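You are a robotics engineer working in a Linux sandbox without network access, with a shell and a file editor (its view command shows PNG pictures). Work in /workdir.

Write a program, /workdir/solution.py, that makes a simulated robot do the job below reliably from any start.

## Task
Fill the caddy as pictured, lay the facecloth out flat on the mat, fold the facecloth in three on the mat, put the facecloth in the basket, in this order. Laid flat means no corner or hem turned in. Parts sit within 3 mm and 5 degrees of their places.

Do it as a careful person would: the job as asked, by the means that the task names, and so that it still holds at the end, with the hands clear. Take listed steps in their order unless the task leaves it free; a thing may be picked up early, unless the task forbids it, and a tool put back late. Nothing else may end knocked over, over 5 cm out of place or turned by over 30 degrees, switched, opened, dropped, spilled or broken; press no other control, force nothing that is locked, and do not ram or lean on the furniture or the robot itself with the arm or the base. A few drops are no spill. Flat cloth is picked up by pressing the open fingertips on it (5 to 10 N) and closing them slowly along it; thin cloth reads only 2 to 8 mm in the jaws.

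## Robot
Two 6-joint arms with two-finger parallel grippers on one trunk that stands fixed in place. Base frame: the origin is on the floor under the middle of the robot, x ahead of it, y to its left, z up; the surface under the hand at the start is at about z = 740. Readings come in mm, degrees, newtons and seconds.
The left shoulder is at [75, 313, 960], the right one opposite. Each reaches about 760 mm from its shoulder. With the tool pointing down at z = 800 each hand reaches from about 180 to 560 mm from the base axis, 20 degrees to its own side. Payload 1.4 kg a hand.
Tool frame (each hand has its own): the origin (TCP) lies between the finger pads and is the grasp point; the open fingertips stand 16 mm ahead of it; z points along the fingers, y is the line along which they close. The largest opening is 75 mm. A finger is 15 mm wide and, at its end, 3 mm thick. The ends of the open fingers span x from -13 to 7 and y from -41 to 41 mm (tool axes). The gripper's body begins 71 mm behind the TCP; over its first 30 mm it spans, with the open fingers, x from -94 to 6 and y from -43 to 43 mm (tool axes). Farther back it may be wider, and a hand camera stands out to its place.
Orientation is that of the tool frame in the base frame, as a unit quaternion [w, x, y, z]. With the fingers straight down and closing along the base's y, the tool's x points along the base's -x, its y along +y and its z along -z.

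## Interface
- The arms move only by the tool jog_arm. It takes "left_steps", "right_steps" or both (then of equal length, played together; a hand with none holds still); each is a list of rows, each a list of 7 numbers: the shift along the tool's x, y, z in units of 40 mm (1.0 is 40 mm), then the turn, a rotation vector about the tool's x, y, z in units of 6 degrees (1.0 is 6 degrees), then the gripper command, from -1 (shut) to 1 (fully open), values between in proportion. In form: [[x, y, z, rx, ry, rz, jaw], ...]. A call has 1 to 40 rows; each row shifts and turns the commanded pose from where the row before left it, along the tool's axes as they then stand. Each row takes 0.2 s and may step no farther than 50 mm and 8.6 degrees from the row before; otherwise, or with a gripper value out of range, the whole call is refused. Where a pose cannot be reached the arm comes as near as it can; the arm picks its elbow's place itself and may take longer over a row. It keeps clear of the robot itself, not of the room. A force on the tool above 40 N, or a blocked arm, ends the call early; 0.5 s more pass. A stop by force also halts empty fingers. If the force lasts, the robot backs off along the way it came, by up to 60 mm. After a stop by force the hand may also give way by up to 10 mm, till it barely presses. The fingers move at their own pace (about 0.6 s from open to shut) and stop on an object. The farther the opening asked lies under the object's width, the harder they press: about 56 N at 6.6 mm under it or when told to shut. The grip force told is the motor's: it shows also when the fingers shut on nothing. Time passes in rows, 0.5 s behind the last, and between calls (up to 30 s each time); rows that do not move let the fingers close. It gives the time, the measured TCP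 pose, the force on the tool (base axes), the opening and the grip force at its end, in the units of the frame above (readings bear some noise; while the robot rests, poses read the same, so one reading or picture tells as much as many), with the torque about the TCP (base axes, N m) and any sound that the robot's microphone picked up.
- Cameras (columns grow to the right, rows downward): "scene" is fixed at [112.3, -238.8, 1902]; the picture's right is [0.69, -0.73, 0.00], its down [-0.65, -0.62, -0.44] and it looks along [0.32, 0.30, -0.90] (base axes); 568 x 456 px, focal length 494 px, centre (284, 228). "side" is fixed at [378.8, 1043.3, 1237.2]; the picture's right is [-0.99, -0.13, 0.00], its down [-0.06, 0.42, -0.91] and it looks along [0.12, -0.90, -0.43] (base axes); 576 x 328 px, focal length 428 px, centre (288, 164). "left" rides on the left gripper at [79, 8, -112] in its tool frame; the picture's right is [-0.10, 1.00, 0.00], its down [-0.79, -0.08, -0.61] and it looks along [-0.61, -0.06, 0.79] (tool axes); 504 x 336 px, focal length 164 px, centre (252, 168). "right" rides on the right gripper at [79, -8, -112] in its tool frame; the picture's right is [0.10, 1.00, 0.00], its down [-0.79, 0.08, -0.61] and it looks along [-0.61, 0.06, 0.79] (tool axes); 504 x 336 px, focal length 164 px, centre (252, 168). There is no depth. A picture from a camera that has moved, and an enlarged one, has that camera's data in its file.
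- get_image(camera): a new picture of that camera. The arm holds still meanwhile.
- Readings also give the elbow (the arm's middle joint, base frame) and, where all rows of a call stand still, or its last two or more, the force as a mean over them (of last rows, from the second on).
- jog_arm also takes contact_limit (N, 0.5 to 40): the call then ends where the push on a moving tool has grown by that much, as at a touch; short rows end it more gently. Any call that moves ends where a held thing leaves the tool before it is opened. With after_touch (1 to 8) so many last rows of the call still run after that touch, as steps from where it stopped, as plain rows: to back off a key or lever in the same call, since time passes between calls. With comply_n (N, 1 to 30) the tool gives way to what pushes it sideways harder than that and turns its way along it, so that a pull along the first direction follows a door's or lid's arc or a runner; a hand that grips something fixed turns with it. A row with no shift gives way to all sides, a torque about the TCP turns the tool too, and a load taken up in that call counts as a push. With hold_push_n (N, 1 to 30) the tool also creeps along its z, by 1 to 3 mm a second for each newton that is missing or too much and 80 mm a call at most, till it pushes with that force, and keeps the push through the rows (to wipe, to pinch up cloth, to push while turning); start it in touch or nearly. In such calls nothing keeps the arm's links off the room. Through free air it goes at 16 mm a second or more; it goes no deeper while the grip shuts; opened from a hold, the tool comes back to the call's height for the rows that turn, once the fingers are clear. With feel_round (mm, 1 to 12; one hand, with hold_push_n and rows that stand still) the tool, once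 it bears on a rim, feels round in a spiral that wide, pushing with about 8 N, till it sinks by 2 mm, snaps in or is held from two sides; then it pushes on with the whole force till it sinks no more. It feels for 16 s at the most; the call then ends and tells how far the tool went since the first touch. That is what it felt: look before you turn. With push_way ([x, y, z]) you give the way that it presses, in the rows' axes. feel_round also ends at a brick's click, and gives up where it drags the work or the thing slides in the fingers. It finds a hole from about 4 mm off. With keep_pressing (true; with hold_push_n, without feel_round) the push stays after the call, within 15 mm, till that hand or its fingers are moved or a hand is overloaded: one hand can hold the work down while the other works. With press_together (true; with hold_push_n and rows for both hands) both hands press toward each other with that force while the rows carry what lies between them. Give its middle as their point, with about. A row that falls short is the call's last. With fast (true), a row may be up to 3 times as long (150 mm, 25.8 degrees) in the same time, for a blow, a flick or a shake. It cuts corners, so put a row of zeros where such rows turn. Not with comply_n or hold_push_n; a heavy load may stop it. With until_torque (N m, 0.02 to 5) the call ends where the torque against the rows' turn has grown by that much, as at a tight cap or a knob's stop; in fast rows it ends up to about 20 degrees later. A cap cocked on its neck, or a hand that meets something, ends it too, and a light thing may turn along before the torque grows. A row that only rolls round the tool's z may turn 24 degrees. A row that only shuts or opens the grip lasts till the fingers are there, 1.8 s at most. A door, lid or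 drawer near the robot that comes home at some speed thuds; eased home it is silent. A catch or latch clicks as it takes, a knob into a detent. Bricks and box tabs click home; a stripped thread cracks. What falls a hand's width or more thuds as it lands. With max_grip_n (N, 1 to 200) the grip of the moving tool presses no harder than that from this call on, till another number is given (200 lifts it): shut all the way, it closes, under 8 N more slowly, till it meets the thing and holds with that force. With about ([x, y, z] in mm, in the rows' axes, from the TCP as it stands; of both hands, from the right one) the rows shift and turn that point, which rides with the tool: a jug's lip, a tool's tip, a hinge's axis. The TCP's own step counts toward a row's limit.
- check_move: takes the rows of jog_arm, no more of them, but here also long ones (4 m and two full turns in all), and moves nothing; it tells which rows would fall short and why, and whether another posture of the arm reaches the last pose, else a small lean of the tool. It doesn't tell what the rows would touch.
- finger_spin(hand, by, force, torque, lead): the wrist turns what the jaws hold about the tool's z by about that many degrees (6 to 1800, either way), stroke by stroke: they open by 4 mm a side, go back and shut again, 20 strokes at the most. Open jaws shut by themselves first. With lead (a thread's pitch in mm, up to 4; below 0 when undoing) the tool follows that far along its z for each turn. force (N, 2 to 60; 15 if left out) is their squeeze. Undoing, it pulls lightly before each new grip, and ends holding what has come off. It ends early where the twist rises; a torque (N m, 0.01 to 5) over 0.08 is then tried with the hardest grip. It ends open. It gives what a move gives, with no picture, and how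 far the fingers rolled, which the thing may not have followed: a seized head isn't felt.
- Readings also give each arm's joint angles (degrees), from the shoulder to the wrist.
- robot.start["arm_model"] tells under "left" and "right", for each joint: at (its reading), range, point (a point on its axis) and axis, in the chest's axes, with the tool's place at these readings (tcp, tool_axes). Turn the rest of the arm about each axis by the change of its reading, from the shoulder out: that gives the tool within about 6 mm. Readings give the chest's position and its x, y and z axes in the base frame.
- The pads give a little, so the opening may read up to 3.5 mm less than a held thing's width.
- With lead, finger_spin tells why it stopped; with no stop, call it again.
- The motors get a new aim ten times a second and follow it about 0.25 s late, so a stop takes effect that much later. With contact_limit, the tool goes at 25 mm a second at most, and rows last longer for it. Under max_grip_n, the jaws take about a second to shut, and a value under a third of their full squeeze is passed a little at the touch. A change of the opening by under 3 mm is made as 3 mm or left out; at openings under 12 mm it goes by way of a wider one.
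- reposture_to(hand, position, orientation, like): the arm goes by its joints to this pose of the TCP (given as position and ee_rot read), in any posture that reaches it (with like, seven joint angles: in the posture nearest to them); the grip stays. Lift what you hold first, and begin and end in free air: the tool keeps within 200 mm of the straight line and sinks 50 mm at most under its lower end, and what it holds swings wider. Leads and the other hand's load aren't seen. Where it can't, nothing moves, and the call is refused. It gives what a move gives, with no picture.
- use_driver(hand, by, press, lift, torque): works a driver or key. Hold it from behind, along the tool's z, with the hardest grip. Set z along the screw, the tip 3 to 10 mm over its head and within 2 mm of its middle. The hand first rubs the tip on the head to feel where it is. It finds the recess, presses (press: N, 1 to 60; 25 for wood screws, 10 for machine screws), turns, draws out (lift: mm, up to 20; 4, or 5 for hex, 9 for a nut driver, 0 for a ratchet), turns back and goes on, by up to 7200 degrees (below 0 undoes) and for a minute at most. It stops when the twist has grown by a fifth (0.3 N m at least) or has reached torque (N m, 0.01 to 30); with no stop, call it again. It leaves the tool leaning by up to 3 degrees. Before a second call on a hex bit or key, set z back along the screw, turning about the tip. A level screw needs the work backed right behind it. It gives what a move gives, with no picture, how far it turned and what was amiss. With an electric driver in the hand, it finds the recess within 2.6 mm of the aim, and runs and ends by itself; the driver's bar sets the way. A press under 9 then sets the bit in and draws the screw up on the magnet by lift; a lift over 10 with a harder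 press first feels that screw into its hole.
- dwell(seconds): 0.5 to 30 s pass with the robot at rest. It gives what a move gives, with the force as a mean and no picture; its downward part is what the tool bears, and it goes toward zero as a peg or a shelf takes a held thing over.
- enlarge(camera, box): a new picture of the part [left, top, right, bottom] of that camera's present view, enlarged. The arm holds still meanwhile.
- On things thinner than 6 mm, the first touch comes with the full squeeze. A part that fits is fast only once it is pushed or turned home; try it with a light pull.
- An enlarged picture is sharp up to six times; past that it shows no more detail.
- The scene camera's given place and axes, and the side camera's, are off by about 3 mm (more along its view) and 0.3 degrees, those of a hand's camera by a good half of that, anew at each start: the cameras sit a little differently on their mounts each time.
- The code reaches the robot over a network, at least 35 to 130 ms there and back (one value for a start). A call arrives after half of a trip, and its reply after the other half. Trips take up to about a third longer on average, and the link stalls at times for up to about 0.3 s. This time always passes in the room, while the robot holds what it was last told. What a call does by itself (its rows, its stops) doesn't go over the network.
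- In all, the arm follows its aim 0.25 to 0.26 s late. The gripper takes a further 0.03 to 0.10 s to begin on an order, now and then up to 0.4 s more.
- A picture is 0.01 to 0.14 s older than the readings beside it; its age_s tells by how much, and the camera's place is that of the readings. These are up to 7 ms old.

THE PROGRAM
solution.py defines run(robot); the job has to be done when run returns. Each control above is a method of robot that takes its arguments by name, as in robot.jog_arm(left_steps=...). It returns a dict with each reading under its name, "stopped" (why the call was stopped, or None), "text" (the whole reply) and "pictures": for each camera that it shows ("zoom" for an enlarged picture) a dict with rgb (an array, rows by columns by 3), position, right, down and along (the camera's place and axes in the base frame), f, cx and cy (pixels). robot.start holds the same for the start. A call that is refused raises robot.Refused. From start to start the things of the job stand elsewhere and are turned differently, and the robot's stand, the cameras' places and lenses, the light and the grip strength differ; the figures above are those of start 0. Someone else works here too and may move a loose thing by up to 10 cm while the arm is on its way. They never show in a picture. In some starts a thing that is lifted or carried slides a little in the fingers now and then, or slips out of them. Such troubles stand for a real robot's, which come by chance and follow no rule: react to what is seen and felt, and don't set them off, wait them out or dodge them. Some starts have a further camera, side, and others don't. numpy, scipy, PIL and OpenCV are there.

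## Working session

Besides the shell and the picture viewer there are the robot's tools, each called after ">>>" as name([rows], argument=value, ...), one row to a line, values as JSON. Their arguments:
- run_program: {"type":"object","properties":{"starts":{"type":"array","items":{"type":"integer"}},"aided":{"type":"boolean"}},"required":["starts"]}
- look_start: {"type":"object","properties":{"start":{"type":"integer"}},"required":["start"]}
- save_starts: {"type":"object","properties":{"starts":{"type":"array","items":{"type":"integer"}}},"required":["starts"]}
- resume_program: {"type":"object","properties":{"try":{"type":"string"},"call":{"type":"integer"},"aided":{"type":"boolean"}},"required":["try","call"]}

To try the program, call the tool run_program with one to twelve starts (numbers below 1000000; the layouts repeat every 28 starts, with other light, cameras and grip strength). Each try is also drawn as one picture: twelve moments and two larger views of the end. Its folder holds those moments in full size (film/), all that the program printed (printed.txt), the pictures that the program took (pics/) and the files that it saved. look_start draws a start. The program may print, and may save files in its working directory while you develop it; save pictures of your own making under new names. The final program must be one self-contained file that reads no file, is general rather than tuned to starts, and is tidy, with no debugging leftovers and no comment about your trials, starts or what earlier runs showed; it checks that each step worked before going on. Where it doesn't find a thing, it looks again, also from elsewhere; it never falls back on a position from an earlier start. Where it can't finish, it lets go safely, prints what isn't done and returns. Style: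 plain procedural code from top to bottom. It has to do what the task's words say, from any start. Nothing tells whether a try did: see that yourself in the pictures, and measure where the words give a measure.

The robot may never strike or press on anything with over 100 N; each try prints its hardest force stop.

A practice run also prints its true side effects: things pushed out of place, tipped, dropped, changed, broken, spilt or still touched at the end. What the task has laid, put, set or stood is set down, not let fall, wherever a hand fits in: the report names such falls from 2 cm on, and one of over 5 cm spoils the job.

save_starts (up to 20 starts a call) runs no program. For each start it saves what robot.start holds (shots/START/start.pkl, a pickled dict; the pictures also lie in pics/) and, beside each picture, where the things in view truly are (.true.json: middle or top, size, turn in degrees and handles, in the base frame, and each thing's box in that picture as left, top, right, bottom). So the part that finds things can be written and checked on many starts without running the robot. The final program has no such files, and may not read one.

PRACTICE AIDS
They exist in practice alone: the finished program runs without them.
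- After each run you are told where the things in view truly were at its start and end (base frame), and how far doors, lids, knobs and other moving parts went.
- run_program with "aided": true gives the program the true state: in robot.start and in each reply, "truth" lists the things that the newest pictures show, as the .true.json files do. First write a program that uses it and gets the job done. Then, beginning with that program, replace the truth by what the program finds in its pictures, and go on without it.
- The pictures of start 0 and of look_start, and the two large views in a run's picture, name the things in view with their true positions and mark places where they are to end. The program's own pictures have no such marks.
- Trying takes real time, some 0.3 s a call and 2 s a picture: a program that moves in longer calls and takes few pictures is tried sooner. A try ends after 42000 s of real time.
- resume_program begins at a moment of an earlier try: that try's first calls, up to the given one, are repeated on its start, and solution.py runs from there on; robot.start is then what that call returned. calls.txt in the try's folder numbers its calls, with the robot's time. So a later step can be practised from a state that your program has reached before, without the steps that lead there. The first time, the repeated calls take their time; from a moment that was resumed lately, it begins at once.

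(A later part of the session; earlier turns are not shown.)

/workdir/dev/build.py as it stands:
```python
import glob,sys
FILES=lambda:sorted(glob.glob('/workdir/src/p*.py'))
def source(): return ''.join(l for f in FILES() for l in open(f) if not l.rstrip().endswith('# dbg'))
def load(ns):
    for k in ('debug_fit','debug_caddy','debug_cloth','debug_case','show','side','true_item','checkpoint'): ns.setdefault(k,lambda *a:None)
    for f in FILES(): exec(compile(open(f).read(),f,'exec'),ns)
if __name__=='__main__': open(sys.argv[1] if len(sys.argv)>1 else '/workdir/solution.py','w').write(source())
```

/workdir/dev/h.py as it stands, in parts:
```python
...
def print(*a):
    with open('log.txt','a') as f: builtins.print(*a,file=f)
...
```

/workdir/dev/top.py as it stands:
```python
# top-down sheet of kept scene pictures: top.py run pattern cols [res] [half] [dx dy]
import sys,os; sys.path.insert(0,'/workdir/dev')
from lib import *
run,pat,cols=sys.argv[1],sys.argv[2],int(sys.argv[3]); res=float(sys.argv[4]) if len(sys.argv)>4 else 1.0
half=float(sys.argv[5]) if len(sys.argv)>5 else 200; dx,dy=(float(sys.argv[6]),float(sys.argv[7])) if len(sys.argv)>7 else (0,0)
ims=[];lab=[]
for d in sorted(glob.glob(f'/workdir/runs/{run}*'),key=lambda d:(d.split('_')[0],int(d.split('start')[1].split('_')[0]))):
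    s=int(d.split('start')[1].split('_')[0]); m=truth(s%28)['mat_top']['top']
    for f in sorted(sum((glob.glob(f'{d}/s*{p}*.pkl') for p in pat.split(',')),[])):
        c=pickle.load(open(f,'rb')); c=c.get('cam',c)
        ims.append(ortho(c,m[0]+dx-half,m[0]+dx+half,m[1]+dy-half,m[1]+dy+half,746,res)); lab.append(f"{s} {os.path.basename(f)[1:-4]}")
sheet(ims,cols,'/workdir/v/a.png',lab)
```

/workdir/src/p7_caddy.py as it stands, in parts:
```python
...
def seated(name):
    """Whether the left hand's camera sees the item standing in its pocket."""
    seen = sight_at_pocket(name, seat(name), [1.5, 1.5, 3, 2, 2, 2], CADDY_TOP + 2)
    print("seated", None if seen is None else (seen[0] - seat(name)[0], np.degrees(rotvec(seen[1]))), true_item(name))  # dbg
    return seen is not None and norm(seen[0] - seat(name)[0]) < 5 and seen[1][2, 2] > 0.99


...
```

View /workdir/v/a.png

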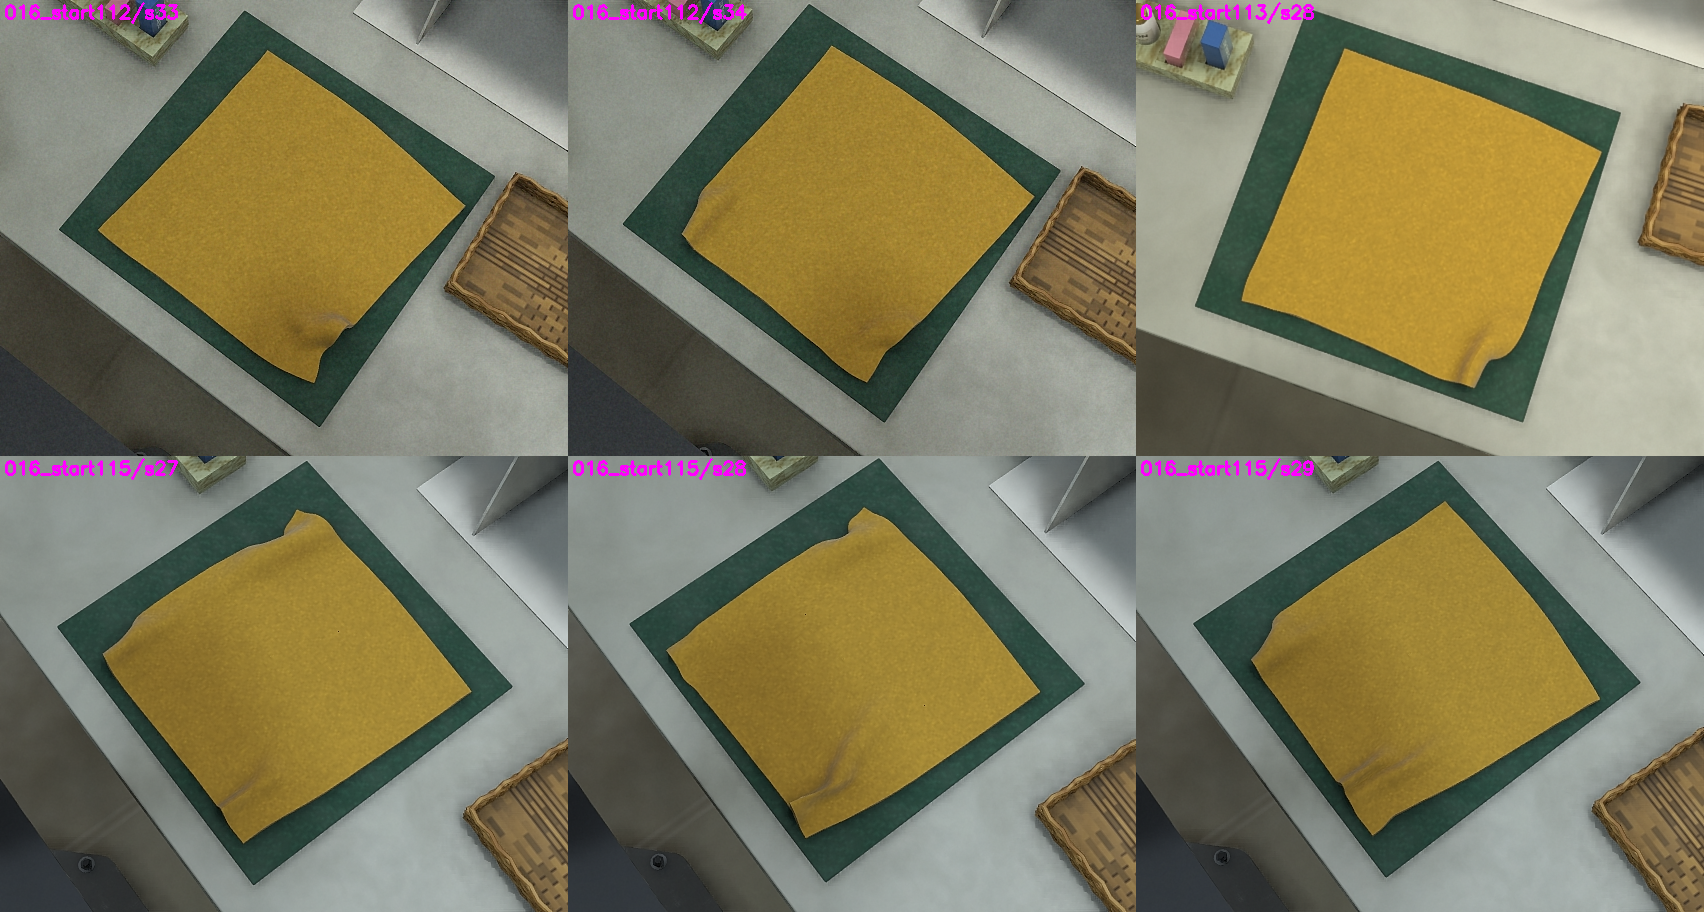

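```bash
cd /workdir && python3 dev/top.py 016_start11[46789] cloth 9 2.0 200 && cp v/a.png v/b.png && python3 dev/top.py 016_start12 cloth 9 2.0 200; for s in 114 116 117 118 119 120 121 122 123; do echo "== $s"; sed -n '/CHECKPOINT caddy/,$p' runs/016_start$s/log.txt | grep -E "^(LOOK|ACTION|pinched|LOST|UNRE|strip|over)" | sed 's/(\[\[.*\]\], /(/' | tr '\n' ' ' | sed 's/LOOK/\n/g; s/ACTION//g' | cut -c1-150; done
```

```text
== 114

 26 325 0.298 (0.32, 803.0)  drag [ 409.6 -327.6] [452.2  72.3] 3 74 0 pinched [4.1] 
 27 355 0.465 (0.48, 785.0)  spread [26.0, 26.0] 288.0 [(47, 0), (24, 0)] pinched [3.9, 4.4] 
 28 390 0.761 (0.77, 780.0)  spread [26.0, 26.0] 288.0 [(-2, 0), (-3, 0)] pinched [3.9, 4.1] 
 29 424 0.98 (0.99, 756.0)  fold [9, 9] [9, 3] pinched [3.9, 4.0] 
 30 457 0.354 (0.36, 778.0) strip? 293 108 0.94 0.354  basket [ 552.7 -179.1] [ 596.5 -541. ] 754 14 pinched [10.9] 
 32 497 0.337 (0.36, 774.0) strip? 283 108 0.93 0.337 over rim -14.3 
== 116

 39 500 0.214 (0.23, 806.0)  drag [ 303.8 -278.1] [408.7 127.6] 3 101 0 pinched [6.5] 
 40 534 0.338 (0.36, 802.0)  spread [55, 26.0] 288.0 [(-20, 0), (-23, 0)] pinched [4.2, 4.0] 
 41 568 0.839 (0.85, 772.0)  spread [26.0, 26.0] 288.0 [(-20, 0), (2, 0)] pinched [4.2, 4.0] 
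 42 602 0.973 (0.99, 755.0)  fold [0, 0] [0, 0] pinched [4.0, 4.0] 
 43 633 0.393 (0.4, 775.0) strip? 294 116 0.96 0.393  basket [ 509.6 -113.7] [ 561. -476.] 754 8 pinched [10.0] 
 45 664 0.376 (0.39, 769.0) strip? 286 116 0.96 0.376 over rim -4.5 
== 117

 30 292 0.244 (0.25, 800.0)  drag [ 441.2 -327. ] [557.1  60.2] 3 92 0 pinched [7.8] 
 31 321 0.439 (0.44, 792.0)  spread [26.0, 26.0] 288.0 [(36, 0), (23, 0)] pinched [3.5, 5.0] 
 32 356 0.717 (0.72, 781.0)  spread [26.0, 26.0] 288.0 [(-3, 0), (-1, 0)] pinched [3.8, 4.2] 
 33 389 0.747 (0.76, 782.0)  spread [42, 42] 288.0 [(1, 0), (-3, 0)] pinched [3.8, 3.8] 
 34 422 0.888 (0.89, 774.0)  spread [26.0, 26.0] 288.0 [(-1, 0), (6, 0)] pinched [3.5, 3.5] 
 35 455 0.977 (0.97, 753.0)  fold [24, 24] [27, 24] pinched [3.5, 3.8] 
 36 489 0.353 (0.36, 773.0) strip? 293 107 0.95 0.353  basket [ 658.4 -174.5] [ 677.8 -579.9] 754 34 pinched [9.0] 
 38 520 0.342 (0.35, 774.0) strip? 289 107 0.93 0.342 over rim -14.1 
== 118

 26 292 0.263 (0.29, 804.0)  spread [55, 26.0] 288.0 [(-52, 30), (36, 0)] pinched [2.7, 4.2] 
 27 331 0.785 (0.79, 777.0)  spread [26.0, 26.0] 288.0 [(11, 0), (-5, 0)] pinched [0.0, 4.6] 
 28 360 0.849 (0.86, 775.0)  spread [26.0, 26.0] 288.0 [(58, 0), (52, 6)] pinched [6.1, 4.4] 
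 29 396 0.875 (0.88, 770.0)  drag [549.6 122.6] [458.6 115.3] 5 57 39 pinched [0.0] 
 30 427 0.856 (0.86, 771.0)  spread [40, 32] 257 [(1, 0), (-18, 0)] pinched [6.1, 0.0] 
 31 456 0.863 (0.88, 771.0)  spread [26.0, 26.0] 246 [(12, 0), (-14, 0)] pinched [5.9, 4.6] 
 32 490 0.876 (0.89, 768.0)  drag [544.6 128.3] [458.6 115.3] 5 53 39 pinched [0.0] 
 33 521 0.873 (0.88, 769.0)  drag [557.7 143.3] [458.6 115.3] 5 51 42 pinched [2.9] 
 34 556 0.461 (0.47, 784.0) 
== 119

 23 244 0.25 (0.27, 803.0)  spread [55, 26.0] 281 [(-44, 36), (30, 0)] pinched [3.6, 4.0] 
 24 282 0.814 (0.82, 770.0)  spread [26.0, 26.0] 288.0 [(-30, 0), (0, 0)] pinched [4.4, 3.6] 
 25 315 0.825 (0.84, 769.0)  spread [75, 42] 288.0 [(2, 0), (3, 0)] pinched [3.6, 3.6] 
 26 349 0.817 (0.83, 771.0)  drag [403.2 108.3] [503.5 114.3] 5 122 21 pinched [0.0] 
 27 376 0.83 (0.84, 770.0)  drag [401.5 108.7] [503.5 114.3] 5 126 21 pinched [3.6] 
 28 411 0.329 (0.34, 789.0)  drag [526.2  94.8] [503.5 114.3] 5 35 33 pinched [6.8] 
 29 445 0.294 (0.3, 793.0)  drag [512.7  94.7] [503.5 114.3] 5 61 30 pinched [10.4] 
 30 478 0.297 (0.3, 794.0)  drag [502.6  98.6] [503.5 114.3] 5 36 27 pinched [10.4] 
 31 516 0.372 (0.38, 781.0) 
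== 120

 63 459 0.292 (0.29, 803.0)  spread [55, 26.0] 277 [(-49, 36), (-3, 0)] pinched [4.3, 3.6] LOST CLOTH fell short [3.6, 3.6] 
 64 506 0.666 (0.67, 777.0)  drag [528.9 110.6] [460.9 118.7] 5 41 33 pinched [5.8] 
 65 540 0.317 (0.32, 788.0)  drag [472.5 112.1] [460.9 118.7] 5 72 27 
 66 554 0.317 (0.32, 788.0)  drag [475.5 124.9] [460.9 118.7] 5 59 27 pinched [5.0] 
 67 587 0.346 (0.36, 794.0)  drag [465.8 108.4] [460.9 118.7] 5 69 24 pinched [6.1] 
 68 620 0.328 (0.34, 793.0)  drag [471.6 105. ] [460.9 118.7] 5 62 24 pinched [5.8] 
 69 654 0.377 (0.39, 794.0)  spread [55, 26.0] 288.0 [(-49, 0), (-35, 0)] pinched [2.9, 4.0] 
 70 688 0.574 (0.59, 769.0)  spread [26.0, 26.0] 288.0 [(0, 0), (-5, 0)] pinched [4.0, 4.7] 
 71 721 0.566 (0.58, 775.0) 
== 121

 23 250 0.227 (0.23, 804.0)  drag [ 383.1 -150.5] [456.9 171.3] 3 96 0 pinched [3.6] 
 24 287 0.523 (0.53, 788.0)  spread [55, 26.0] 288.0 [(-46, 0), (-44, 0)] pinched [4.3, 3.6] 
 25 322 0.847 (0.83, 785.0)  spread [26.0, 26.0] 288.0 [(-18, 0), (-1, 0)] pinched [4.1, 3.6] 
 26 356 0.9 (0.87, 781.0)  spread [26.0, 26.0] 288.0 [(-3, 0), (1, 0)] pinched [3.8, 3.6] 
 27 391 0.979 (0.97, 759.0)  fold [17, 17] [0, 18] pinched [3.9, 3.8] 
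 28 424 0.358 (0.37, 771.0) strip? 292 110 0.94 0.358  basket [556.3 -23.1] [ 619. -409.] 754 25 pinched [10.8] 
 30 456 0.337 (0.36, 771.0) strip? 283 104 0.96 0.337 over rim -14.5 
== 122

 25 276 0.311 (0.32, 809.0)  spread [55, 26.0] 288.0 [(-38, 39), (-2, 0)] pinched [4.8, 4.1] 
 26 314 0.824 (0.83, 771.0)  spread [55, 26.0] 288.0 [(-20, 0), (5, 0)] pinched [4.4, 4.1] 
 27 348 0.861 (0.86, 781.0)  spread [42, 42] 288.0 [(-18, 0), (0, 0)] pinched [4.1, 3.7] 
 28 381 0.934 (0.95, 771.0)  spread [26.0, 26.0] 288.0 [(-12, 0), (6, 0)] pinched [4.1, 4.1] 
 29 415 0.97 (0.97, 761.0)  fold [18, 18] [15, 18] pinched [4.1, 3.7] 
 30 447 0.355 (0.37, 770.0) strip? 292 110 0.93 0.355  basket [ 612.  -120.4] [ 676.5 -481. ] 754 25 pinched [6.8] 
 32 477 0.331 (0.36, 778.0) strip? 295 103 0.92 0.331 over rim -15.6 
== 123

 23 256 0.308 (0.32, 802.0)  spread [55, 26.0] 288.0 [(-33, 27), (16, 0)] pinched [4.7, 4.2] 
 24 296 0.82 (0.83, 784.0)  spread [26.0, 26.0] 288.0 [(-39, 0), (1, 0)] pinched [4.7, 3.9] 
 25 330 0.914 (0.92, 771.0)  spread [26.0, 26.0] 288.0 [(-4, 0), (1, 0)] pinched [4.2, 3.9] 
 26 365 0.958 (0.95, 761.0)  fold [23, 23] [9, 24] pinched [4.9, 3.6] 
 27 398 0.345 (0.35, 779.0) strip? 291 107 0.93 0.345  basket [603.3 -79.2] [ 605.8 -436.9] 754 31 pinched [9.6] 
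 29 434 0.341 (0.35, 770.0) strip? 288 110 0.9 0.341 over rim -5.0 
```

View /workdir/v/b.png

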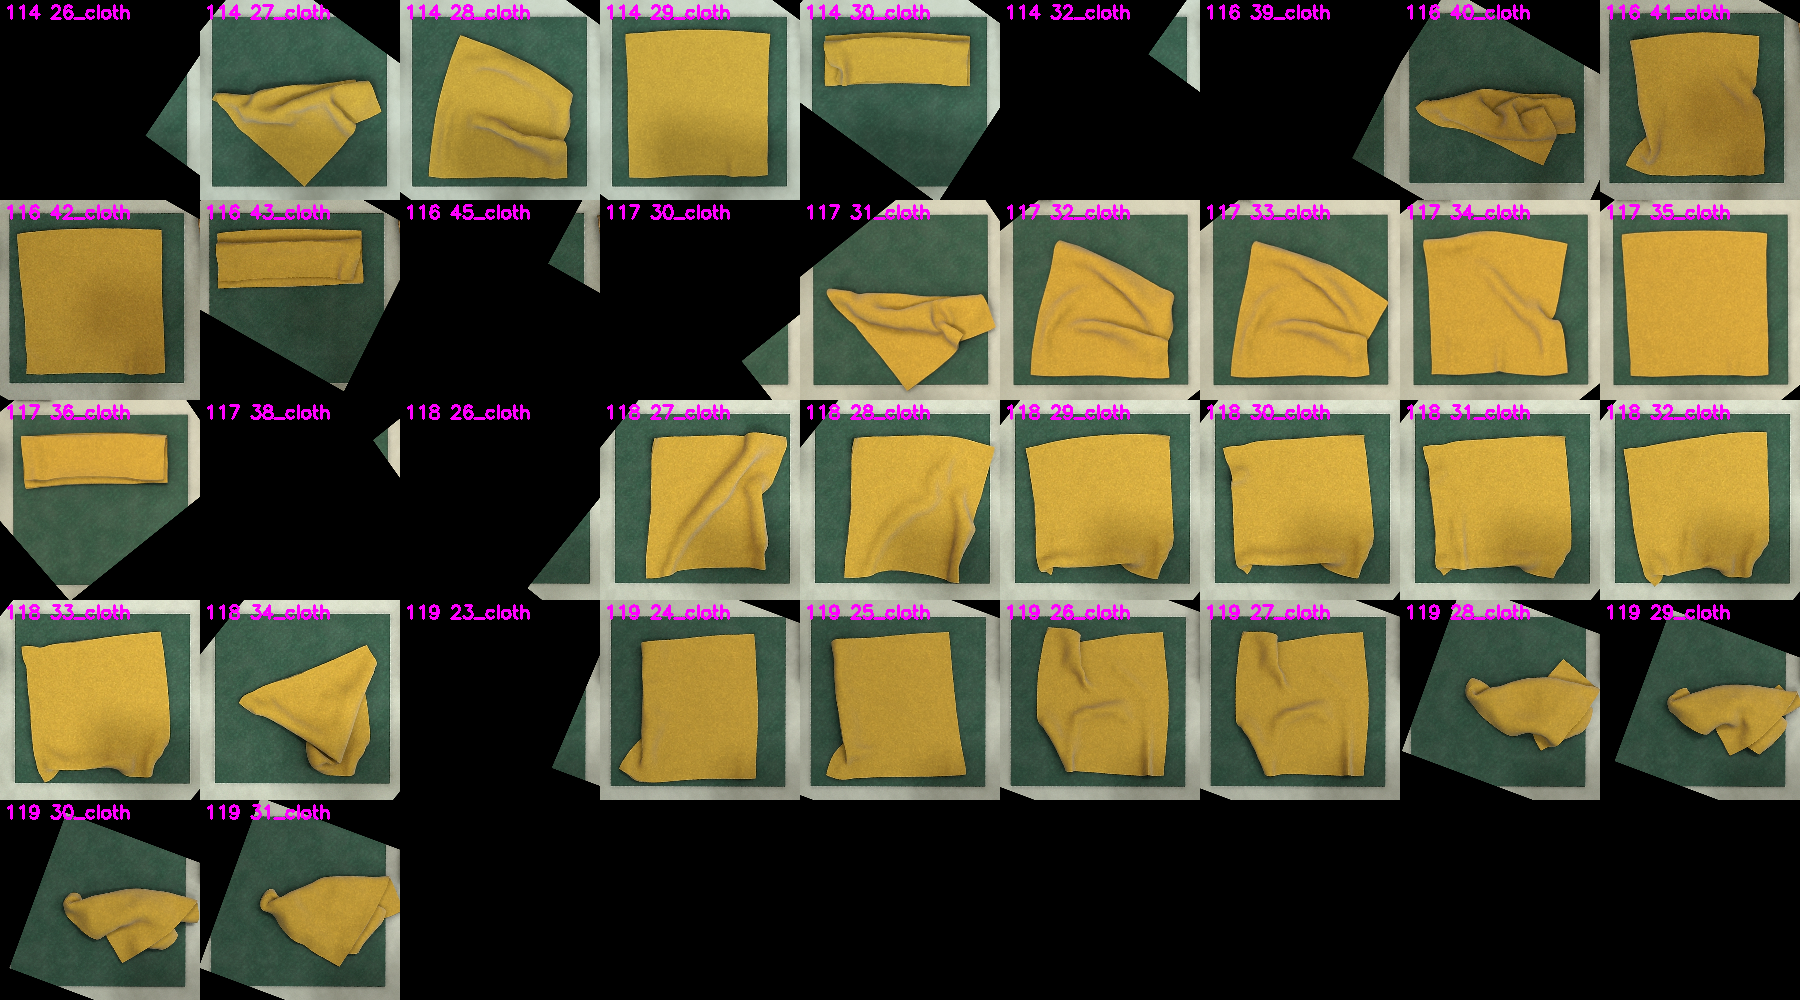

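View /workdir/v/a.png

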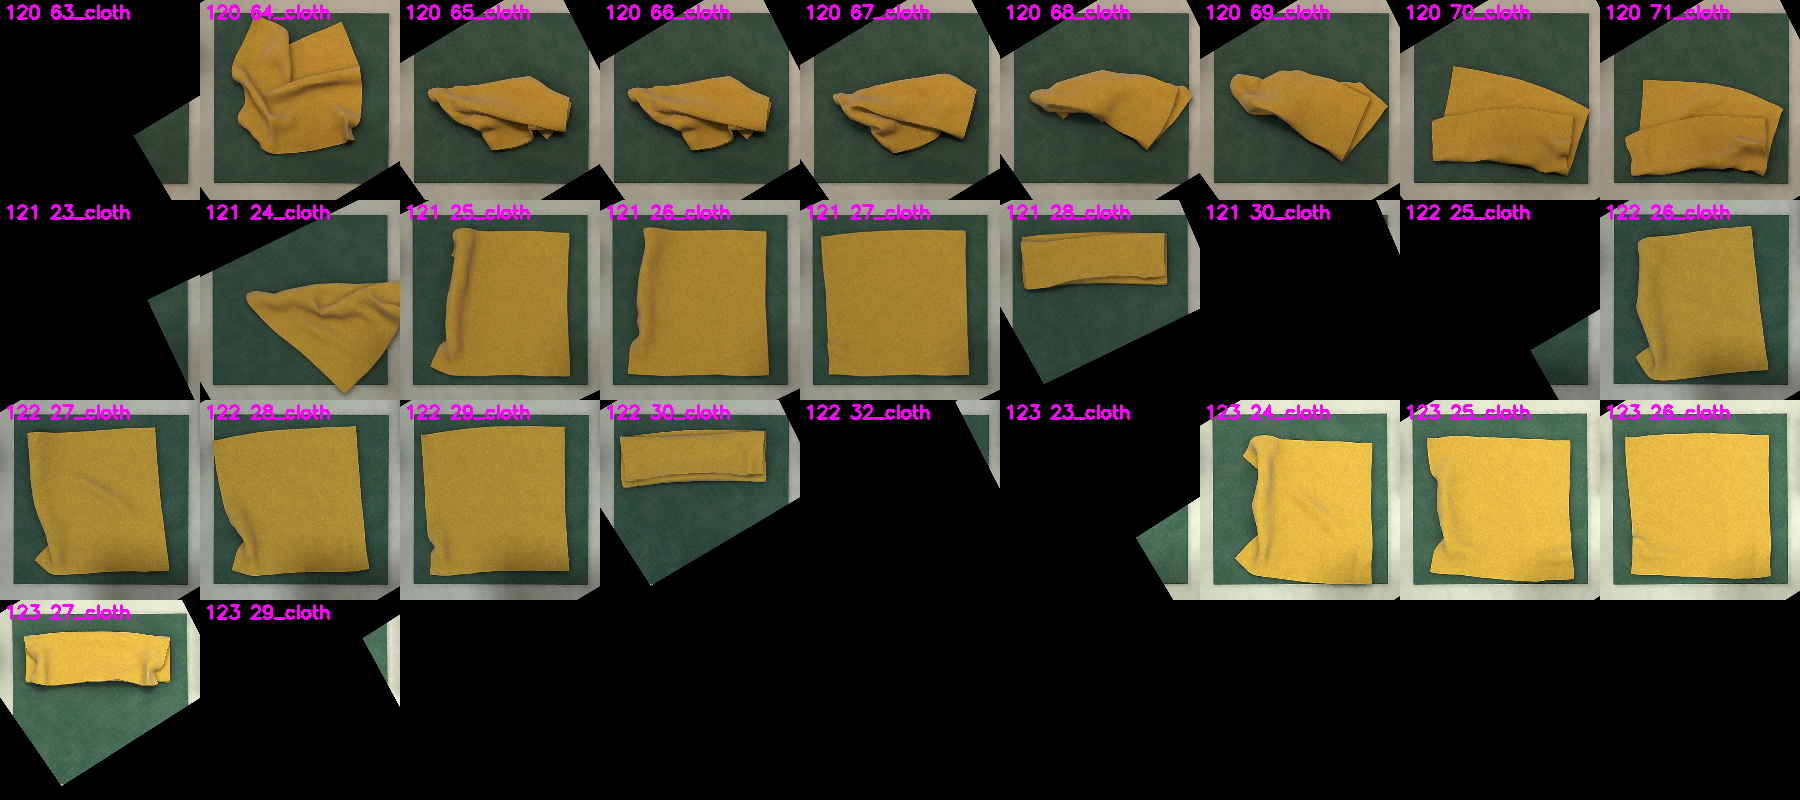

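View /workdir/runs/016_start117/film.png

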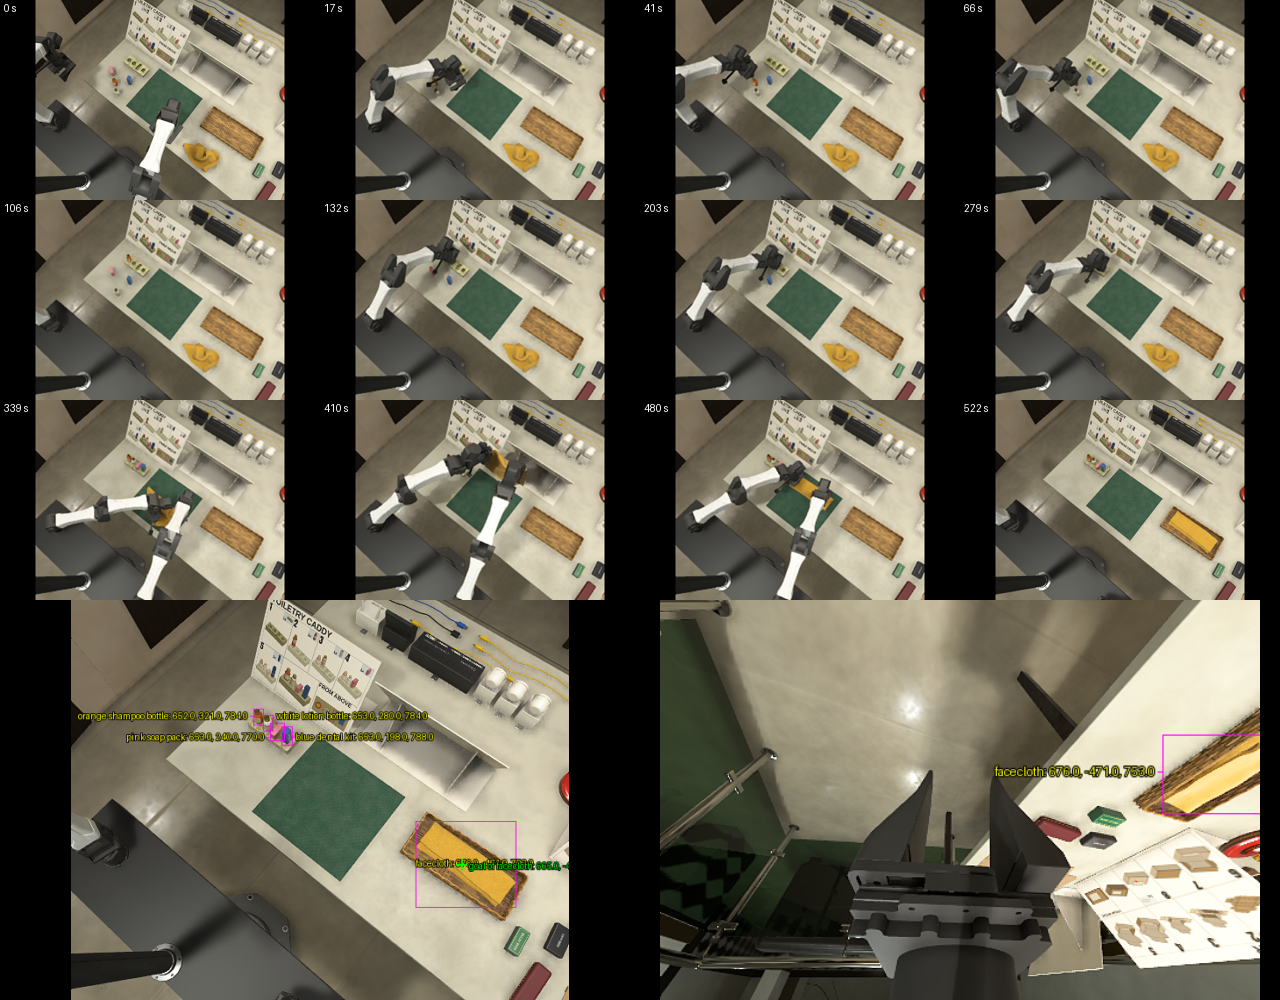

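```bash
cd /workdir && cat runs/016_start*/log.txt | grep -E "^shut" | python3 -c "
import sys,re
rows=[]
for l in sys.stdin:
    m=re.match(r'shut (\w+) ([\d.]+) P \[(.*?)\] lag \[(.*?)\] F \[(.*?)\] w ([\d.]+) ([\d.]+)',l)
    P=[float(v) for v in m[3].split()]; F=[float(v) for v in m[5].split(',')]
    rows.append((float(m[6]),m[1],P,F,m[4],m[7]))
rows.sort()
for r in rows[:14]+rows[14::8]: print(r)
print(len(rows))
"; grep -h "^pinched" runs/016_start*/log.txt | grep -c "0\.0"; grep -B3 "^pinched.*[ \[]0\.0" runs/016_start*/log.txt | grep -E "shut|pinched" | cut -c6-170
```

```text
(0.0, 'left', [327.0, 40.2, 764.4], [-1.73, 3.93, 4.83], '0.25, 1.11, -0.43, -0.38, 0.38, 0.08', '0.5')
(0.0, 'left', [333.9, 84.3, 768.6], [-2.26, 2.1, 0.96], '0.77, 0.72, 0.33, -0.37, 0.64, 1.03', '23.2')
(0.0, 'right', [330.7, -77.5, 764.7], [-2.75, -5.21, 8.18], '0.49, 1.13, -0.09, -3.31, -0.43, 0.96', '25.1')
(0.0, 'right', [404.3, 110.7, 770.4], [-3.1, -3.67, 0.97], '0.15, 0.31, 0.55, 0.17, -0.34, -0.11', '22.9')
(0.0, 'right', [431.6, 32.9, 764.6], [1.39, 1.69, 5.58], '0.07, 0.95, -0.26, 1.74, -0.51, -0.31', '18.2')
(0.0, 'right', [548.0, 129.7, 765.1], [-2.4, -1.42, 4.47], '-0.05, 0.36, -0.24, 2.73, -0.02, -0.16', '33.5')
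(0.0, 'right', [553.5, 125.5, 765.3], [2.66, 2.4, 4.17], '-0.12, -0.11, 0.69, 2.36, 0.19, -0.2', '22.7')
(0.0, 'right', [577.9, 94.4, 768.3], [-3.64, -2.45, 2.64], '-0.11, 0.46, -0.39, 2.48, -0.15, -0.15', '23.5')
(0.3, 'left', [461.1, 152.0, 765.9], [-0.13, 2.39, 5.13], '0.83, 0.85, -0.02, -0.01, -0.7, 0.92', '0.4')
(2.6, 'right', [325.5, -318.7, 761.8], [-1.92, -0.46, 8.4], '0.02, 1.62, 0.31, -0.87, 0.58, 0.19', '34.4')
(2.6, 'right', [386.1, -209.8, 761.0], [-1.28, -0.47, 5.61], '0.27, 1.18, -0.02, -0.99, -0.63, 0.17', '33.9')
(2.7, 'left', [297.3, -263.3, 764.3], [-0.79, 3.67, 3.36], '0.44, 0.63, -0.31, 2.57, -0.12, 0.66', '36.4')
(2.9, 'left', [466.8, 120.2, 766.1], [4.07, -1.16, 5.38], '0.22, 1.59, -1.65, -0.07, -1.42, 2.14', '46.2')
(2.9, 'right', [561.0, 144.4, 765.7], [-4.13, -4.2, 4.0], '0.21, 0.05, 0.13, 2.77, 0.11, -0.13', '35.3')
(3.1, 'left', [324.0, 132.8, 766.4], [-0.71, 4.02, 7.1], '0.82, 1.43, -0.35, -0.82, -0.45, 0.82', '34.6')
(3.6, 'left', [377.9, 129.6, 760.7], [-3.21, 3.09, 6.95], '0.72, 1.31, -0.29, -0.96, 0.27, 0.85', '51.3')
(3.6, 'right', [385.1, -40.7, 763.0], [-3.43, -3.5, 6.08], '0.41, 1.05, 0.04, 0.42, -0.76, 0.66', '37.0')
(3.8, 'right', [341.2, 11.4, 763.5], [-2.31, -4.16, 6.56], '0.55, 1.3, -0.2, 0.18, 0.3, 0.75', '51.5')
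(3.9, 'left', [334.9, 65.9, 763.5], [-2.34, 3.25, 7.9], '0.54, 1.39, -0.14, -0.77, 0.25, 0.58', '37.2')
(3.9, 'right', [423.2, -132.1, 762.7], [-3.31, -1.72, 5.33], '0.32, 1.05, 0.15, -0.35, 0.69, 0.22', '36.2')
(4.1, 'left', [338.9, 215.9, 763.1], [-3.05, 2.84, 9.26], '0.6, 1.76, 0.03, -1.1, 0.0, 0.81', '49.6')
(4.1, 'right', [392.2, -91.7, 764.0], [-2.79, -3.17, 5.98], '0.69, 0.83, 0.49, -1.13, 0.1, 0.49', '34.5')
(4.2, 'right', [326.5, -134.1, 764.6], [-1.06, -3.08, 8.54], '0.67, 1.29, 0.14, -1.75, -0.57, 1.08', '34.6')
(4.3, 'left', [347.8, -274.1, 763.8], [-2.29, 5.67, 2.61], '0.07, -0.29, 1.12, 2.23, 0.24, 0.21', '48.6')
(4.5, 'left', [380.4, 125.7, 764.1], [-2.77, 2.59, 6.27], '0.5, 1.51, -0.49, -0.25, 0.16, 0.73', '33.9')
(4.8, 'left', [362.4, -277.8, 764.3], [-0.4, 0.81, 2.27], '0.28, -0.5, 1.66, 2.25, 0.51, 0.17', '34.1')
(5.8, 'left', [478.2, 79.5, 766.9], [0.55, 1.14, 5.92], '0.43, 1.36, -0.75, 0.04, -0.46, 0.35', '35.0')
(6.8, 'right', [322.5, -279.1, 763.5], [-0.39, 0.67, 6.64], '0.15, 1.05, 1.38, 0.12, -1.1, 0.02', '43.8')
(10.2, 'right', [661.9, -132.5, 771.7], [-7.25, -3.12, 5.17], '0.52, 0.93, -0.16, 1.83, 0.28, 0.25', '31.0')
131
10
016_start112/log.txt-shut left 574.8 P [461.1 152.  765.9] lag [0.83, 0.85, -0.02, -0.01, -0.7, 0.92] F [-0.13, 2.39, 5.13] w 0.3 0.4 
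016_start112/log.txt-shut right 574.8 P [370.   12.2 767.6] lag [0.01, 1.13, -0.54, -1.24, 1.27, 0.26] F [-3.98, -4.23, 6.35] w 4.7 35.1 
016_start112/log.txt:pinched [0.0, 4.7]
016_start113/log.txt-shut right 468.1 P [431.6  32.9 764.6] lag [0.07, 0.95, -0.26, 1.74, -0.51, -0.31] F [1.39, 1.69, 5.58] w 0.0 18.2 
016_start113/log.txt:pinched [0.0]
016_start115/log.txt-shut left 397.3 P [327.   40.2 764.4] lag [0.25, 1.11, -0.43, -0.38, 0.38, 0.08] F [-1.73, 3.93, 4.83] w 0.0 0.5 
016_start115/log.txt-shut right 397.3 P [ 330.9 -141.8  766.3] lag [0.45, 1.59, 0.16, -1.16, -0.28, 0.47] F [-1.8, -3.91, 8.45] w 4.8 33.7 
016_start115/log.txt:pinched [0.0, 4.5]
016_start115/log.txt-shut right 497.3 P [577.9  94.4 768.3] lag [-0.11, 0.46, -0.39, 2.48, -0.15, -0.15] F [-3.64, -2.45, 2.64] w 0.0 23.5 
016_start115/log.txt:pinched [0.0]
016_start118/log.txt-shut left 345.3 P [333.9  84.3 768.6] lag [0.77, 0.72, 0.33, -0.37, 0.64, 1.03] F [-2.26, 2.1, 0.96] w 0.0 23.2 
016_start118/log.txt-shut right 345.3 P [371.2 -82.2 773.3] lag [1.99, -2.75, 6.14, -3.11, 0.01, 2.04] F [-2.26, -2.27, 0.83] w 4.6 35.9 
016_start118/log.txt:pinched [0.0, 4.6]
016_start118/log.txt-shut right 417.3 P [553.5 125.5 765.3] lag [-0.12, -0.11, 0.69, 2.36, 0.19, -0.2] F [2.66, 2.4, 4.17] w 0.0 22.7 
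016_start118/log.txt:pinched [0.0]
016_start118/log.txt-shut left 441.5 P [353.3  85.5 766.6] lag [0.39, 1.22, -0.14, -1.19, 0.15, 0.43] F [-2.64, 4.09, 7.2] w 6.1 35.7 
016_start118/log.txt-shut right 441.5 P [330.7 -77.5 764.7] lag [0.49, 1.13, -0.09, -3.31, -0.43, 0.96] F [-2.75, -5.21, 8.18] w 0.0 25.1 
016_start118/log.txt:pinched [6.1, 0.0]
016_start118/log.txt-shut right 511.4 P [548.  129.7 765.1] lag [-0.05, 0.36, -0.24, 2.73, -0.02, -0.16] F [-2.4, -1.42, 4.47] w 0.0 33.5 
016_start118/log.txt:pinched [0.0]
016_start119/log.txt-shut right 365.6 P [404.3 110.7 770.4] lag [0.15, 0.31, 0.55, 0.17, -0.34, -0.11] F [-3.1, -3.67, 0.97] w 0.0 22.9 
016_start119/log.txt:pinched [0.0]
```

```bash
cd /workdir && for s in 114 117 119 121; do echo "== $s"; grep -E "^(LOOK|ACTION|shut)" runs/016_start$s/log.txt | sed 's/lag.*w / w /' | head -19| cut -c1-150; done; for s in 112 113 114 115 116 117 118 119 120 121 122 123; do ls runs/016_start$s/pics | grep -c side; done | tr '\n' ' '
```

```text
== 114
LOOK 26 325 0.298 ([[451, -426, 743], [431, -518, 743], [350, -536, 746], [412, -295, 743]], 0.32, 803.0)
ACTION drag [ 409.6 -327.6] [452.2  72.3] 3 74 0
shut right 340.2 P [ 415. -334.  766.]  w 4.2 36.2 
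LOOK 27 355 0.465 ([[431, -145, 747], [451, -204, 747], [303, -51, 749], [475, 133, 748]], 0.48, 785.0)
ACTION spread [26.0, 26.0] 288.0 [(47, 0), (24, 0)]
shut left 370.5 P [331.3 -62.4 764.2]  w 3.9 37.5 
shut right 370.5 P [ 446.3 -168.3  767.6]  w 4.4 37.5 
LOOK 28 390 0.761 ([[479, -156, 747], [320, -176, 747], [323, 100, 748], [603, 37, 747]], 0.77, 780.0)
ACTION spread [26.0, 26.0] 288.0 [(-2, 0), (-3, 0)]
shut left 404.8 P [327.7  66.7 763.1]  w 3.9 36.8 
shut right 404.8 P [ 325.3 -138.5  766.2]  w 4.1 36.9 
LOOK 29 424 0.98 ([[606, -182, 748], [326, -176, 749], [321, 98, 748], [606, 106, 747]], 0.99, 756.0)
ACTION fold [9, 9] [9, 3]
shut left 440.1 P [334.9  65.9 763.5]  w 3.9 37.2 
shut right 440.1 P [ 337.9 -139.   766.1]  w 4.1 37.2 
LOOK 30 457 0.354 ([[602, -182, 750], [506, -177, 762], [517, 82, 760], [602, 106, 747]], 0.36, 778.0)
ACTION basket [ 552.7 -179.1] [ 596.5 -541. ] 754 14
shut right 472.3 P [ 561.  -140.9  774.5]  w 11.1 32.4 
LOOK 32 497 0.337 ([[655, -561, 748], [551, -565, 763], [537, -293, 763], [619, -284, 747]], 0.36, 774.0)
== 117
LOOK 30 292 0.244 ([[464, -417, 743], [445, -509, 751], [392, -446, 788], [420, -292, 743]], 0.25, 800.0)
ACTION drag [ 441.2 -327. ] [557.1  60.2] 3 92 0
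shut right 305.9 P [ 445.3 -331.4  763.8]  w 8.0 39.3 
LOOK 31 321 0.439 ([[487, -163, 747], [514, -230, 746], [387, -54, 748], [577, 97, 747]], 0.44, 792.0)
ACTION spread [26.0, 26.0] 288.0 [(36, 0), (23, 0)]
shut left 336.8 P [419.8 -73.4 764.1]  w 3.5 51.7 
shut right 336.8 P [ 518.4 -192.8  766. ]  w 5.0 47.0 
LOOK 32 356 0.717 ([[563, -156, 747], [413, -177, 747], [420, 97, 749], [684, 36, 747]], 0.72, 781.0)
ACTION spread [26.0, 26.0] 288.0 [(-3, 0), (-1, 0)]
shut left 370.2 P [434.   61.4 763.5]  w 3.8 51.7 
shut right 370.2 P [ 428.2 -144.7  764.3]  w 4.5 48.3 
LOOK 33 389 0.747 ([[563, -216, 747], [419, -178, 747], [418, 97, 748], [680, 43, 747]], 0.76, 782.0)
ACTION spread [42, 42] 288.0 [(1, 0), (-3, 0)]
shut left 403.4 P [427.5  47.5 763. ]  w 3.8 51.8 
shut right 403.4 P [ 431.6 -128.7  764.4]  w 3.8 51.3 
LOOK 34 422 0.888 ([[679, -174, 747], [422, -174, 752], [420, 96, 749], [680, 103, 747]], 0.89, 774.0)
ACTION spread [26.0, 26.0] 288.0 [(-1, 0), (6, 0)]
shut left 436.8 P [435.6  62.9 763.4]  w 3.5 51.7 
shut right 436.8 P [ 433.1 -140.8  764.1]  w 3.5 51.9 
== 119
LOOK 23 244 0.25 ([[472, -281, 742], [480, -379, 743], [454, -412, 744], [411, -165, 743]], 0.27, 803.0)
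ACTION spread [55, 26.0] 281 [(-44, 36), (30, 0)]
shut left 261.1 P [ 403.7 -221.1  764.5]  w 3.6 51.3 
shut right 261.1 P [ 447.2 -372.3  759.9]  w 4.0 47.8 
LOOK 24 282 0.814 ([[624, 152, 747], [652, -50, 749], [365, -53, 748], [385, 217, 747]], 0.82, 770.0)
ACTION spread [26.0, 26.0] 288.0 [(-30, 0), (0, 0)]
shut left 296.1 P [378.5 187.7 760. ]  w 4.4 42.0 
shut right 296.1 P [377.  -13.7 764.4]  w 3.6 50.9 
LOOK 25 315 0.825 ([[614, 171, 747], [657, -40, 749], [374, -74, 748], [372, 204, 747]], 0.84, 769.0)
ACTION spread [75, 42] 288.0 [(2, 0), (3, 0)]
shut left 330.0 P [377.9 129.6 760.7]  w 3.6 51.3 
shut right 330.0 P [381.1 -17.5 764.5]  w 3.6 50.8 
LOOK 26 349 0.817 ([[662, 160, 758], [656, -67, 749], [372, -70, 747], [429, 96, 747]], 0.83, 771.0)
ACTION drag [403.2 108.3] [503.5 114.3] 5 122 21
shut right 365.6 P [404.3 110.7 770.4]  w 0.0 22.9 
LOOK 27 376 0.83 ([[653, 170, 759], [656, -67, 749], [372, -70, 747], [423, 93, 747]], 0.84, 770.0)
ACTION drag [401.5 108.7] [503.5 114.3] 5 126 21
shut right 393.1 P [408.1 114.7 767.8]  w 3.6 48.8 
LOOK 28 411 0.329 ([[467, -65, 750], [603, -68, 749], [421, -25, 747], [533, 117, 749]], 0.34, 789.0)
== 121
LOOK 23 250 0.227 ([[434, -234, 743], [413, -321, 749], [454, -268, 802], [378, -113, 743]], 0.23, 804.0)
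ACTION drag [ 383.1 -150.5] [456.9 171.3] 3 96 0
shut right 266.0 P [ 388.5 -154.2  762.2]  w 3.6 41.4 
LOOK 24 287 0.523 ([[415, -57, 747], [443, -128, 743], [280, 21, 748], [479, 213, 747]], 0.53, 788.0)
ACTION spread [55, 26.0] 288.0 [(-46, 0), (-44, 0)]
shut left 301.8 P [441.  174.1 762.9]  w 4.3 44.6 
shut right 301.8 P [323.1  44.2 762.9]  w 3.6 51.4 
LOOK 25 322 0.847 ([[556, 205, 747], [600, -29, 748], [316, -30, 748], [336, 247, 747]], 0.83, 785.0)
ACTION spread [26.0, 26.0] 288.0 [(-18, 0), (-1, 0)]
shut left 336.8 P [335.3 213.3 762.1]  w 4.2 49.8 
shut right 336.8 P [331.3   9.  762.8]  w 3.6 50.7 
LOOK 26 356 0.9 ([[581, 206, 747], [603, -23, 748], [318, -28, 748], [321, 252, 748]], 0.87, 781.0)
ACTION spread [26.0, 26.0] 288.0 [(-3, 0), (1, 0)]
shut left 371.2 P [332.9 217.4 762.7]  w 3.9 51.1 
shut right 371.2 P [332.5  11.1 762.8]  w 3.6 51.5 
LOOK 27 391 0.979 ([[592, 264, 754], [605, -22, 748], [319, -28, 748], [320, 250, 748]], 0.97, 759.0)
ACTION fold [17, 17] [0, 18]
shut left 406.9 P [338.9 215.9 763.1]  w 4.1 49.6 
shut right 406.9 P [341.2  11.4 763.5]  w 3.8 51.5 
2 2 2 2 2 2 2 2 2 2 2 2 
```

```bash
cd /workdir && cat dev/t_plan_cloth.py; cat dev/t_reach.py; sed -n 1,60p dev/lib.py
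```

```text
import sys,os; sys.path.insert(0,'/workdir/dev')
from t_cloth import *
import t_cloth, time
class R: pass
for f in sorted(sum((glob.glob(p) for p in sys.argv[1:]),[])):
    s=int(f.split('start')[1].split('/')[0].split('_')[0]); r=R(); r.start=load(s%28); begin(r); world(s); S['items']={}; c=pickle.load(open(f,'rb')); c=c.get('z_cloth',c.get('cam',c))
    cl=describe_cloth(c,S['mat'][:2]-[280,750],S['mat'][:2]+[225,400]); t=time.time()
    print(s,os.path.basename(f)); lies_flat(cl); h=best_hem(cl)
    print('  ->',h and ({k:(v[0],round(v[1]),round(yaw_of(h[1][k])),round(np.degrees(np.arccos(min(1,-h[1][k][1][2,2]))))) for k,v in h[0].items()},round(hands_apart(h[1]))),round(time.time()-t,1))
import sys; sys.path.insert(0,'/workdir/dev')
from t_plan import *
import t_plan; G=t_plan.__dict__
LOG=[]
def mv(paths,*a,**k):
    LOG.append('['+' '.join('/'.join(f"{pitch_of(paths[h][i]):.0f}" for h in paths) for i in range(len(list(paths.values())[0])))+']')
G.update(move=mv,pinch=lambda poses,*a:LOG.append('P'+'/'.join(f"{pitch_of(p):.0f}" for p in poses.values())) or True,holds_cloth=lambda h:True,release=lambda *a:None,lower_and_release=lambda *a:LOG.append('FAIL'),look_at_cloth=lambda:None,print=lambda *a:LOG.append(str(a[1:])) if a[0] in('UNREACHABLE',) else LOG.append(f'z{a[3]}') if a[0]=='ACTION basket' else None)
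def rect(c,sx,sy):
    g=level_grid(c-200,c+200,747,1.); m=(np.abs(g[...,0]-c[0])<sx/2)&(np.abs(g[...,1]-c[1])<sy/2); o=outline_of(m,g)
    return dict(outline=o,corners=corners_of(o),area=m.sum(),centre=c)
import builtins
for s in range(28):
    setup(s); S['seated']=list(ITEMS); LOG.clear(); m=S['mat'][:2]
    c=rect(m-[8,0],286,286); spread(*best_hem(c,0)); a=' '.join(LOG); LOG.clear()
    fold_in_three(c); draw_into_basket(rect(m+[85,0],105,292))
    builtins.print(s,m,S['basket'],'SPREADFAIL '+a if 'FAIL' in a else '',*LOG)
import pickle, json, numpy as np, cv2, glob
from PIL import Image
def load(s): return pickle.load(open(f'/workdir/shots/{s}/start.pkl','rb'))
def truth(s):
    out={}
    for f in sorted(glob.glob(f'/workdir/shots/{s}/pics/*.true.json')):
        for t in json.load(open(f))['things']:
            k=t['name']+('_top' if 'top' in t else '')
            out.setdefault(k,t)
    return out
def sheet(ims,cols,name,labels=None,scale=1):
    ims=[cv2.resize(np.ascontiguousarray(i),None,fx=scale,fy=scale,interpolation=cv2.INTER_CUBIC if scale>1 else cv2.INTER_AREA) for i in ims]
    h=max(i.shape[0] for i in ims); w=max(i.shape[1] for i in ims)
    rows=(len(ims)+cols-1)//cols
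    S=np.zeros((rows*h,cols*w,3),np.uint8)
    for k,i in enumerate(ims):
        if i.ndim==2: i=np.dstack([i]*3)
        y,x=(k//cols)*h,(k%cols)*w
        S[y:y+i.shape[0],x:x+i.shape[1]]=i
        if labels: cv2.putText(S,str(labels[k]),(x+4,y+18),0,0.6,(255,0,255),2)
    Image.fromarray(S).save(name)
def proj(c,p):
    d=np.asarray(p,float)-c['position']; z=d@c['along']
    return np.stack([c['cx']+c['f']*(d@c['right'])/z, c['cy']+c['f']*(d@c['down'])/z],-1)
def ortho(c,x0,x1,y0,y1,z,res=1.0):
    xs=np.arange(x1,x0,-res); ys=np.arange(y1,y0,-res)
    X,Y=np.meshgrid(xs,ys,indexing='ij')
    uv=proj(c,np.stack([X,Y,np.full_like(X,z)],-1)).astype(np.float32)-0.5
    return cv2.remap(np.ascontiguousarray(c['rgb']),uv[...,0],uv[...,1],cv2.INTER_CUBIC)
def loadpic(f):
    c={k:(np.array(v) if isinstance(v,list) else v) for k,v in json.load(open(f[:-4]+'.json')).items()}
    c['rgb']=np.array(Image.open(f).convert('RGB')); return c
```

```bash
cd /workdir
cat dev/t_plan.py | head -30; cat dev/t_cloth.py | head -30
```

```text
import sys; sys.path.insert(0,'/workdir/dev')
from lib import *
import build,time; build.load(globals())
np.set_printoptions(precision=0,suppress=True,linewidth=200)
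TN={'shampoo':'orange shampoo bottle','lotion':'white lotion bottle','soap':'pink soap pack','dental kit':'blue dental kit'}
class R_: pass
def setup(s):
    r=R_(); r.start=load(s); begin(r); T=truth(s); m=T['mat_top']['top']; S['mat']=vec(m[0],m[1],0); S['caddy']=S['mat']+[80,300,0]
    S['items']={n:(at(T[TN[n]]['centre'],TABLE),turn(T[TN[n]]['yaw']+90)) for n in ITEMS}
    S['basket']=np.r_[T['basket_top']['top'][:2],T['basket_top']['yaw']+90]
def solve_item(n):
    out=''
    for k in range(5):
        t=next_transfer(n)
        if t is None: return out+'NONE'
        m,p,direct=t; pose=S['items'][m]
        if direct: return out+f"y{yaw_of(p[0]):.0f}>{yaw_of(combined(p[2],combined(inverted(pose),p[0]))):.0f} p{pitch_of(p[0]):.0f}"
        out+=('' if m==n else '*')+('A' if upright(pose) else 'U' if upright(p[2]) else 'T'); S['items'][m]=p[2]
    return out+'LOOP'
if __name__=='__main__':
  rng=np.random.default_rng(1)
  for s in range(28):
    setup(s); out=[]; t=time.time()
    for n in ITEMS:
        if len(sys.argv)>1:
            p=S['items'][n][0]; S['items'][n]=resting_pose(n,1,np.r_[p[:2],rng.uniform(0,360)],TABLE)
        out.append(solve_item(n).ljust(16)); S['seated'].append(n)
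    print(s,int(S['caddy'][0]),'|'.join(out),round(time.time()-t,1))
import sys,os; sys.path.insert(0,'/workdir/dev')
from lib import *
import build; build.load(globals())
np.set_printoptions(precision=1,suppress=True,linewidth=200)
def draw(cam,cloth,half=210,res=1.2):
    x,y=cloth['centre']; o=ortho(cam,x-half,x+half,y-half,y+half,747,res).copy()
    P=lambda p:(int((y+half-p[1])/res),int((x+half-p[0])/res))
    for p in cloth['outline'][::4]: cv2.circle(o,P(p),0,(0,0,255),-1)
    for c in cloth['corners']:
        cv2.circle(o,P(c['point']),4,(255,0,255),1); cv2.putText(o,str(int(c['angle'])),P(c['point']-(c['after']+c['before'])*14),0,0.45,(255,255,255),1)
    return o
def world(s):
    t=truth(s%28); S['mat']=np.r_[t['mat_top']['top'][:2],0]; S['basket']=np.r_[t['basket_top']['top'][:2],t['basket_top']['yaw']+90]; S['caddy']=S['mat']+[80,300,0]
if __name__=='__main__':
    ims=[];lab=[]
    for f in sorted(sum((glob.glob(p) for p in sys.argv[2:]),[])):
        s=int(f.split('start')[1].split('/')[0].split('_')[0]); world(s); c=pickle.load(open(f,'rb')); c=c.get('z_cloth',c.get('cam',c))
        cl=describe_cloth(c,S['mat'][:2]-[280,750],S['mat'][:2]+[225,400])
        if cl is None: continue
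        k=cl['corners']; print(s,os.path.basename(f),int(cl['area']),round(cl['area']/CLOTH**2,2),[len(edge_between(cl,a,b)) for a,b in zip(k,k[1:]+k[:1])])
        ims.append(draw(c,cl)); lab.append(f'{s} '+os.path.basename(f)[1:-4])
    sheet(ims,int(sys.argv[1]),'/workdir/v/a.png',lab)
```

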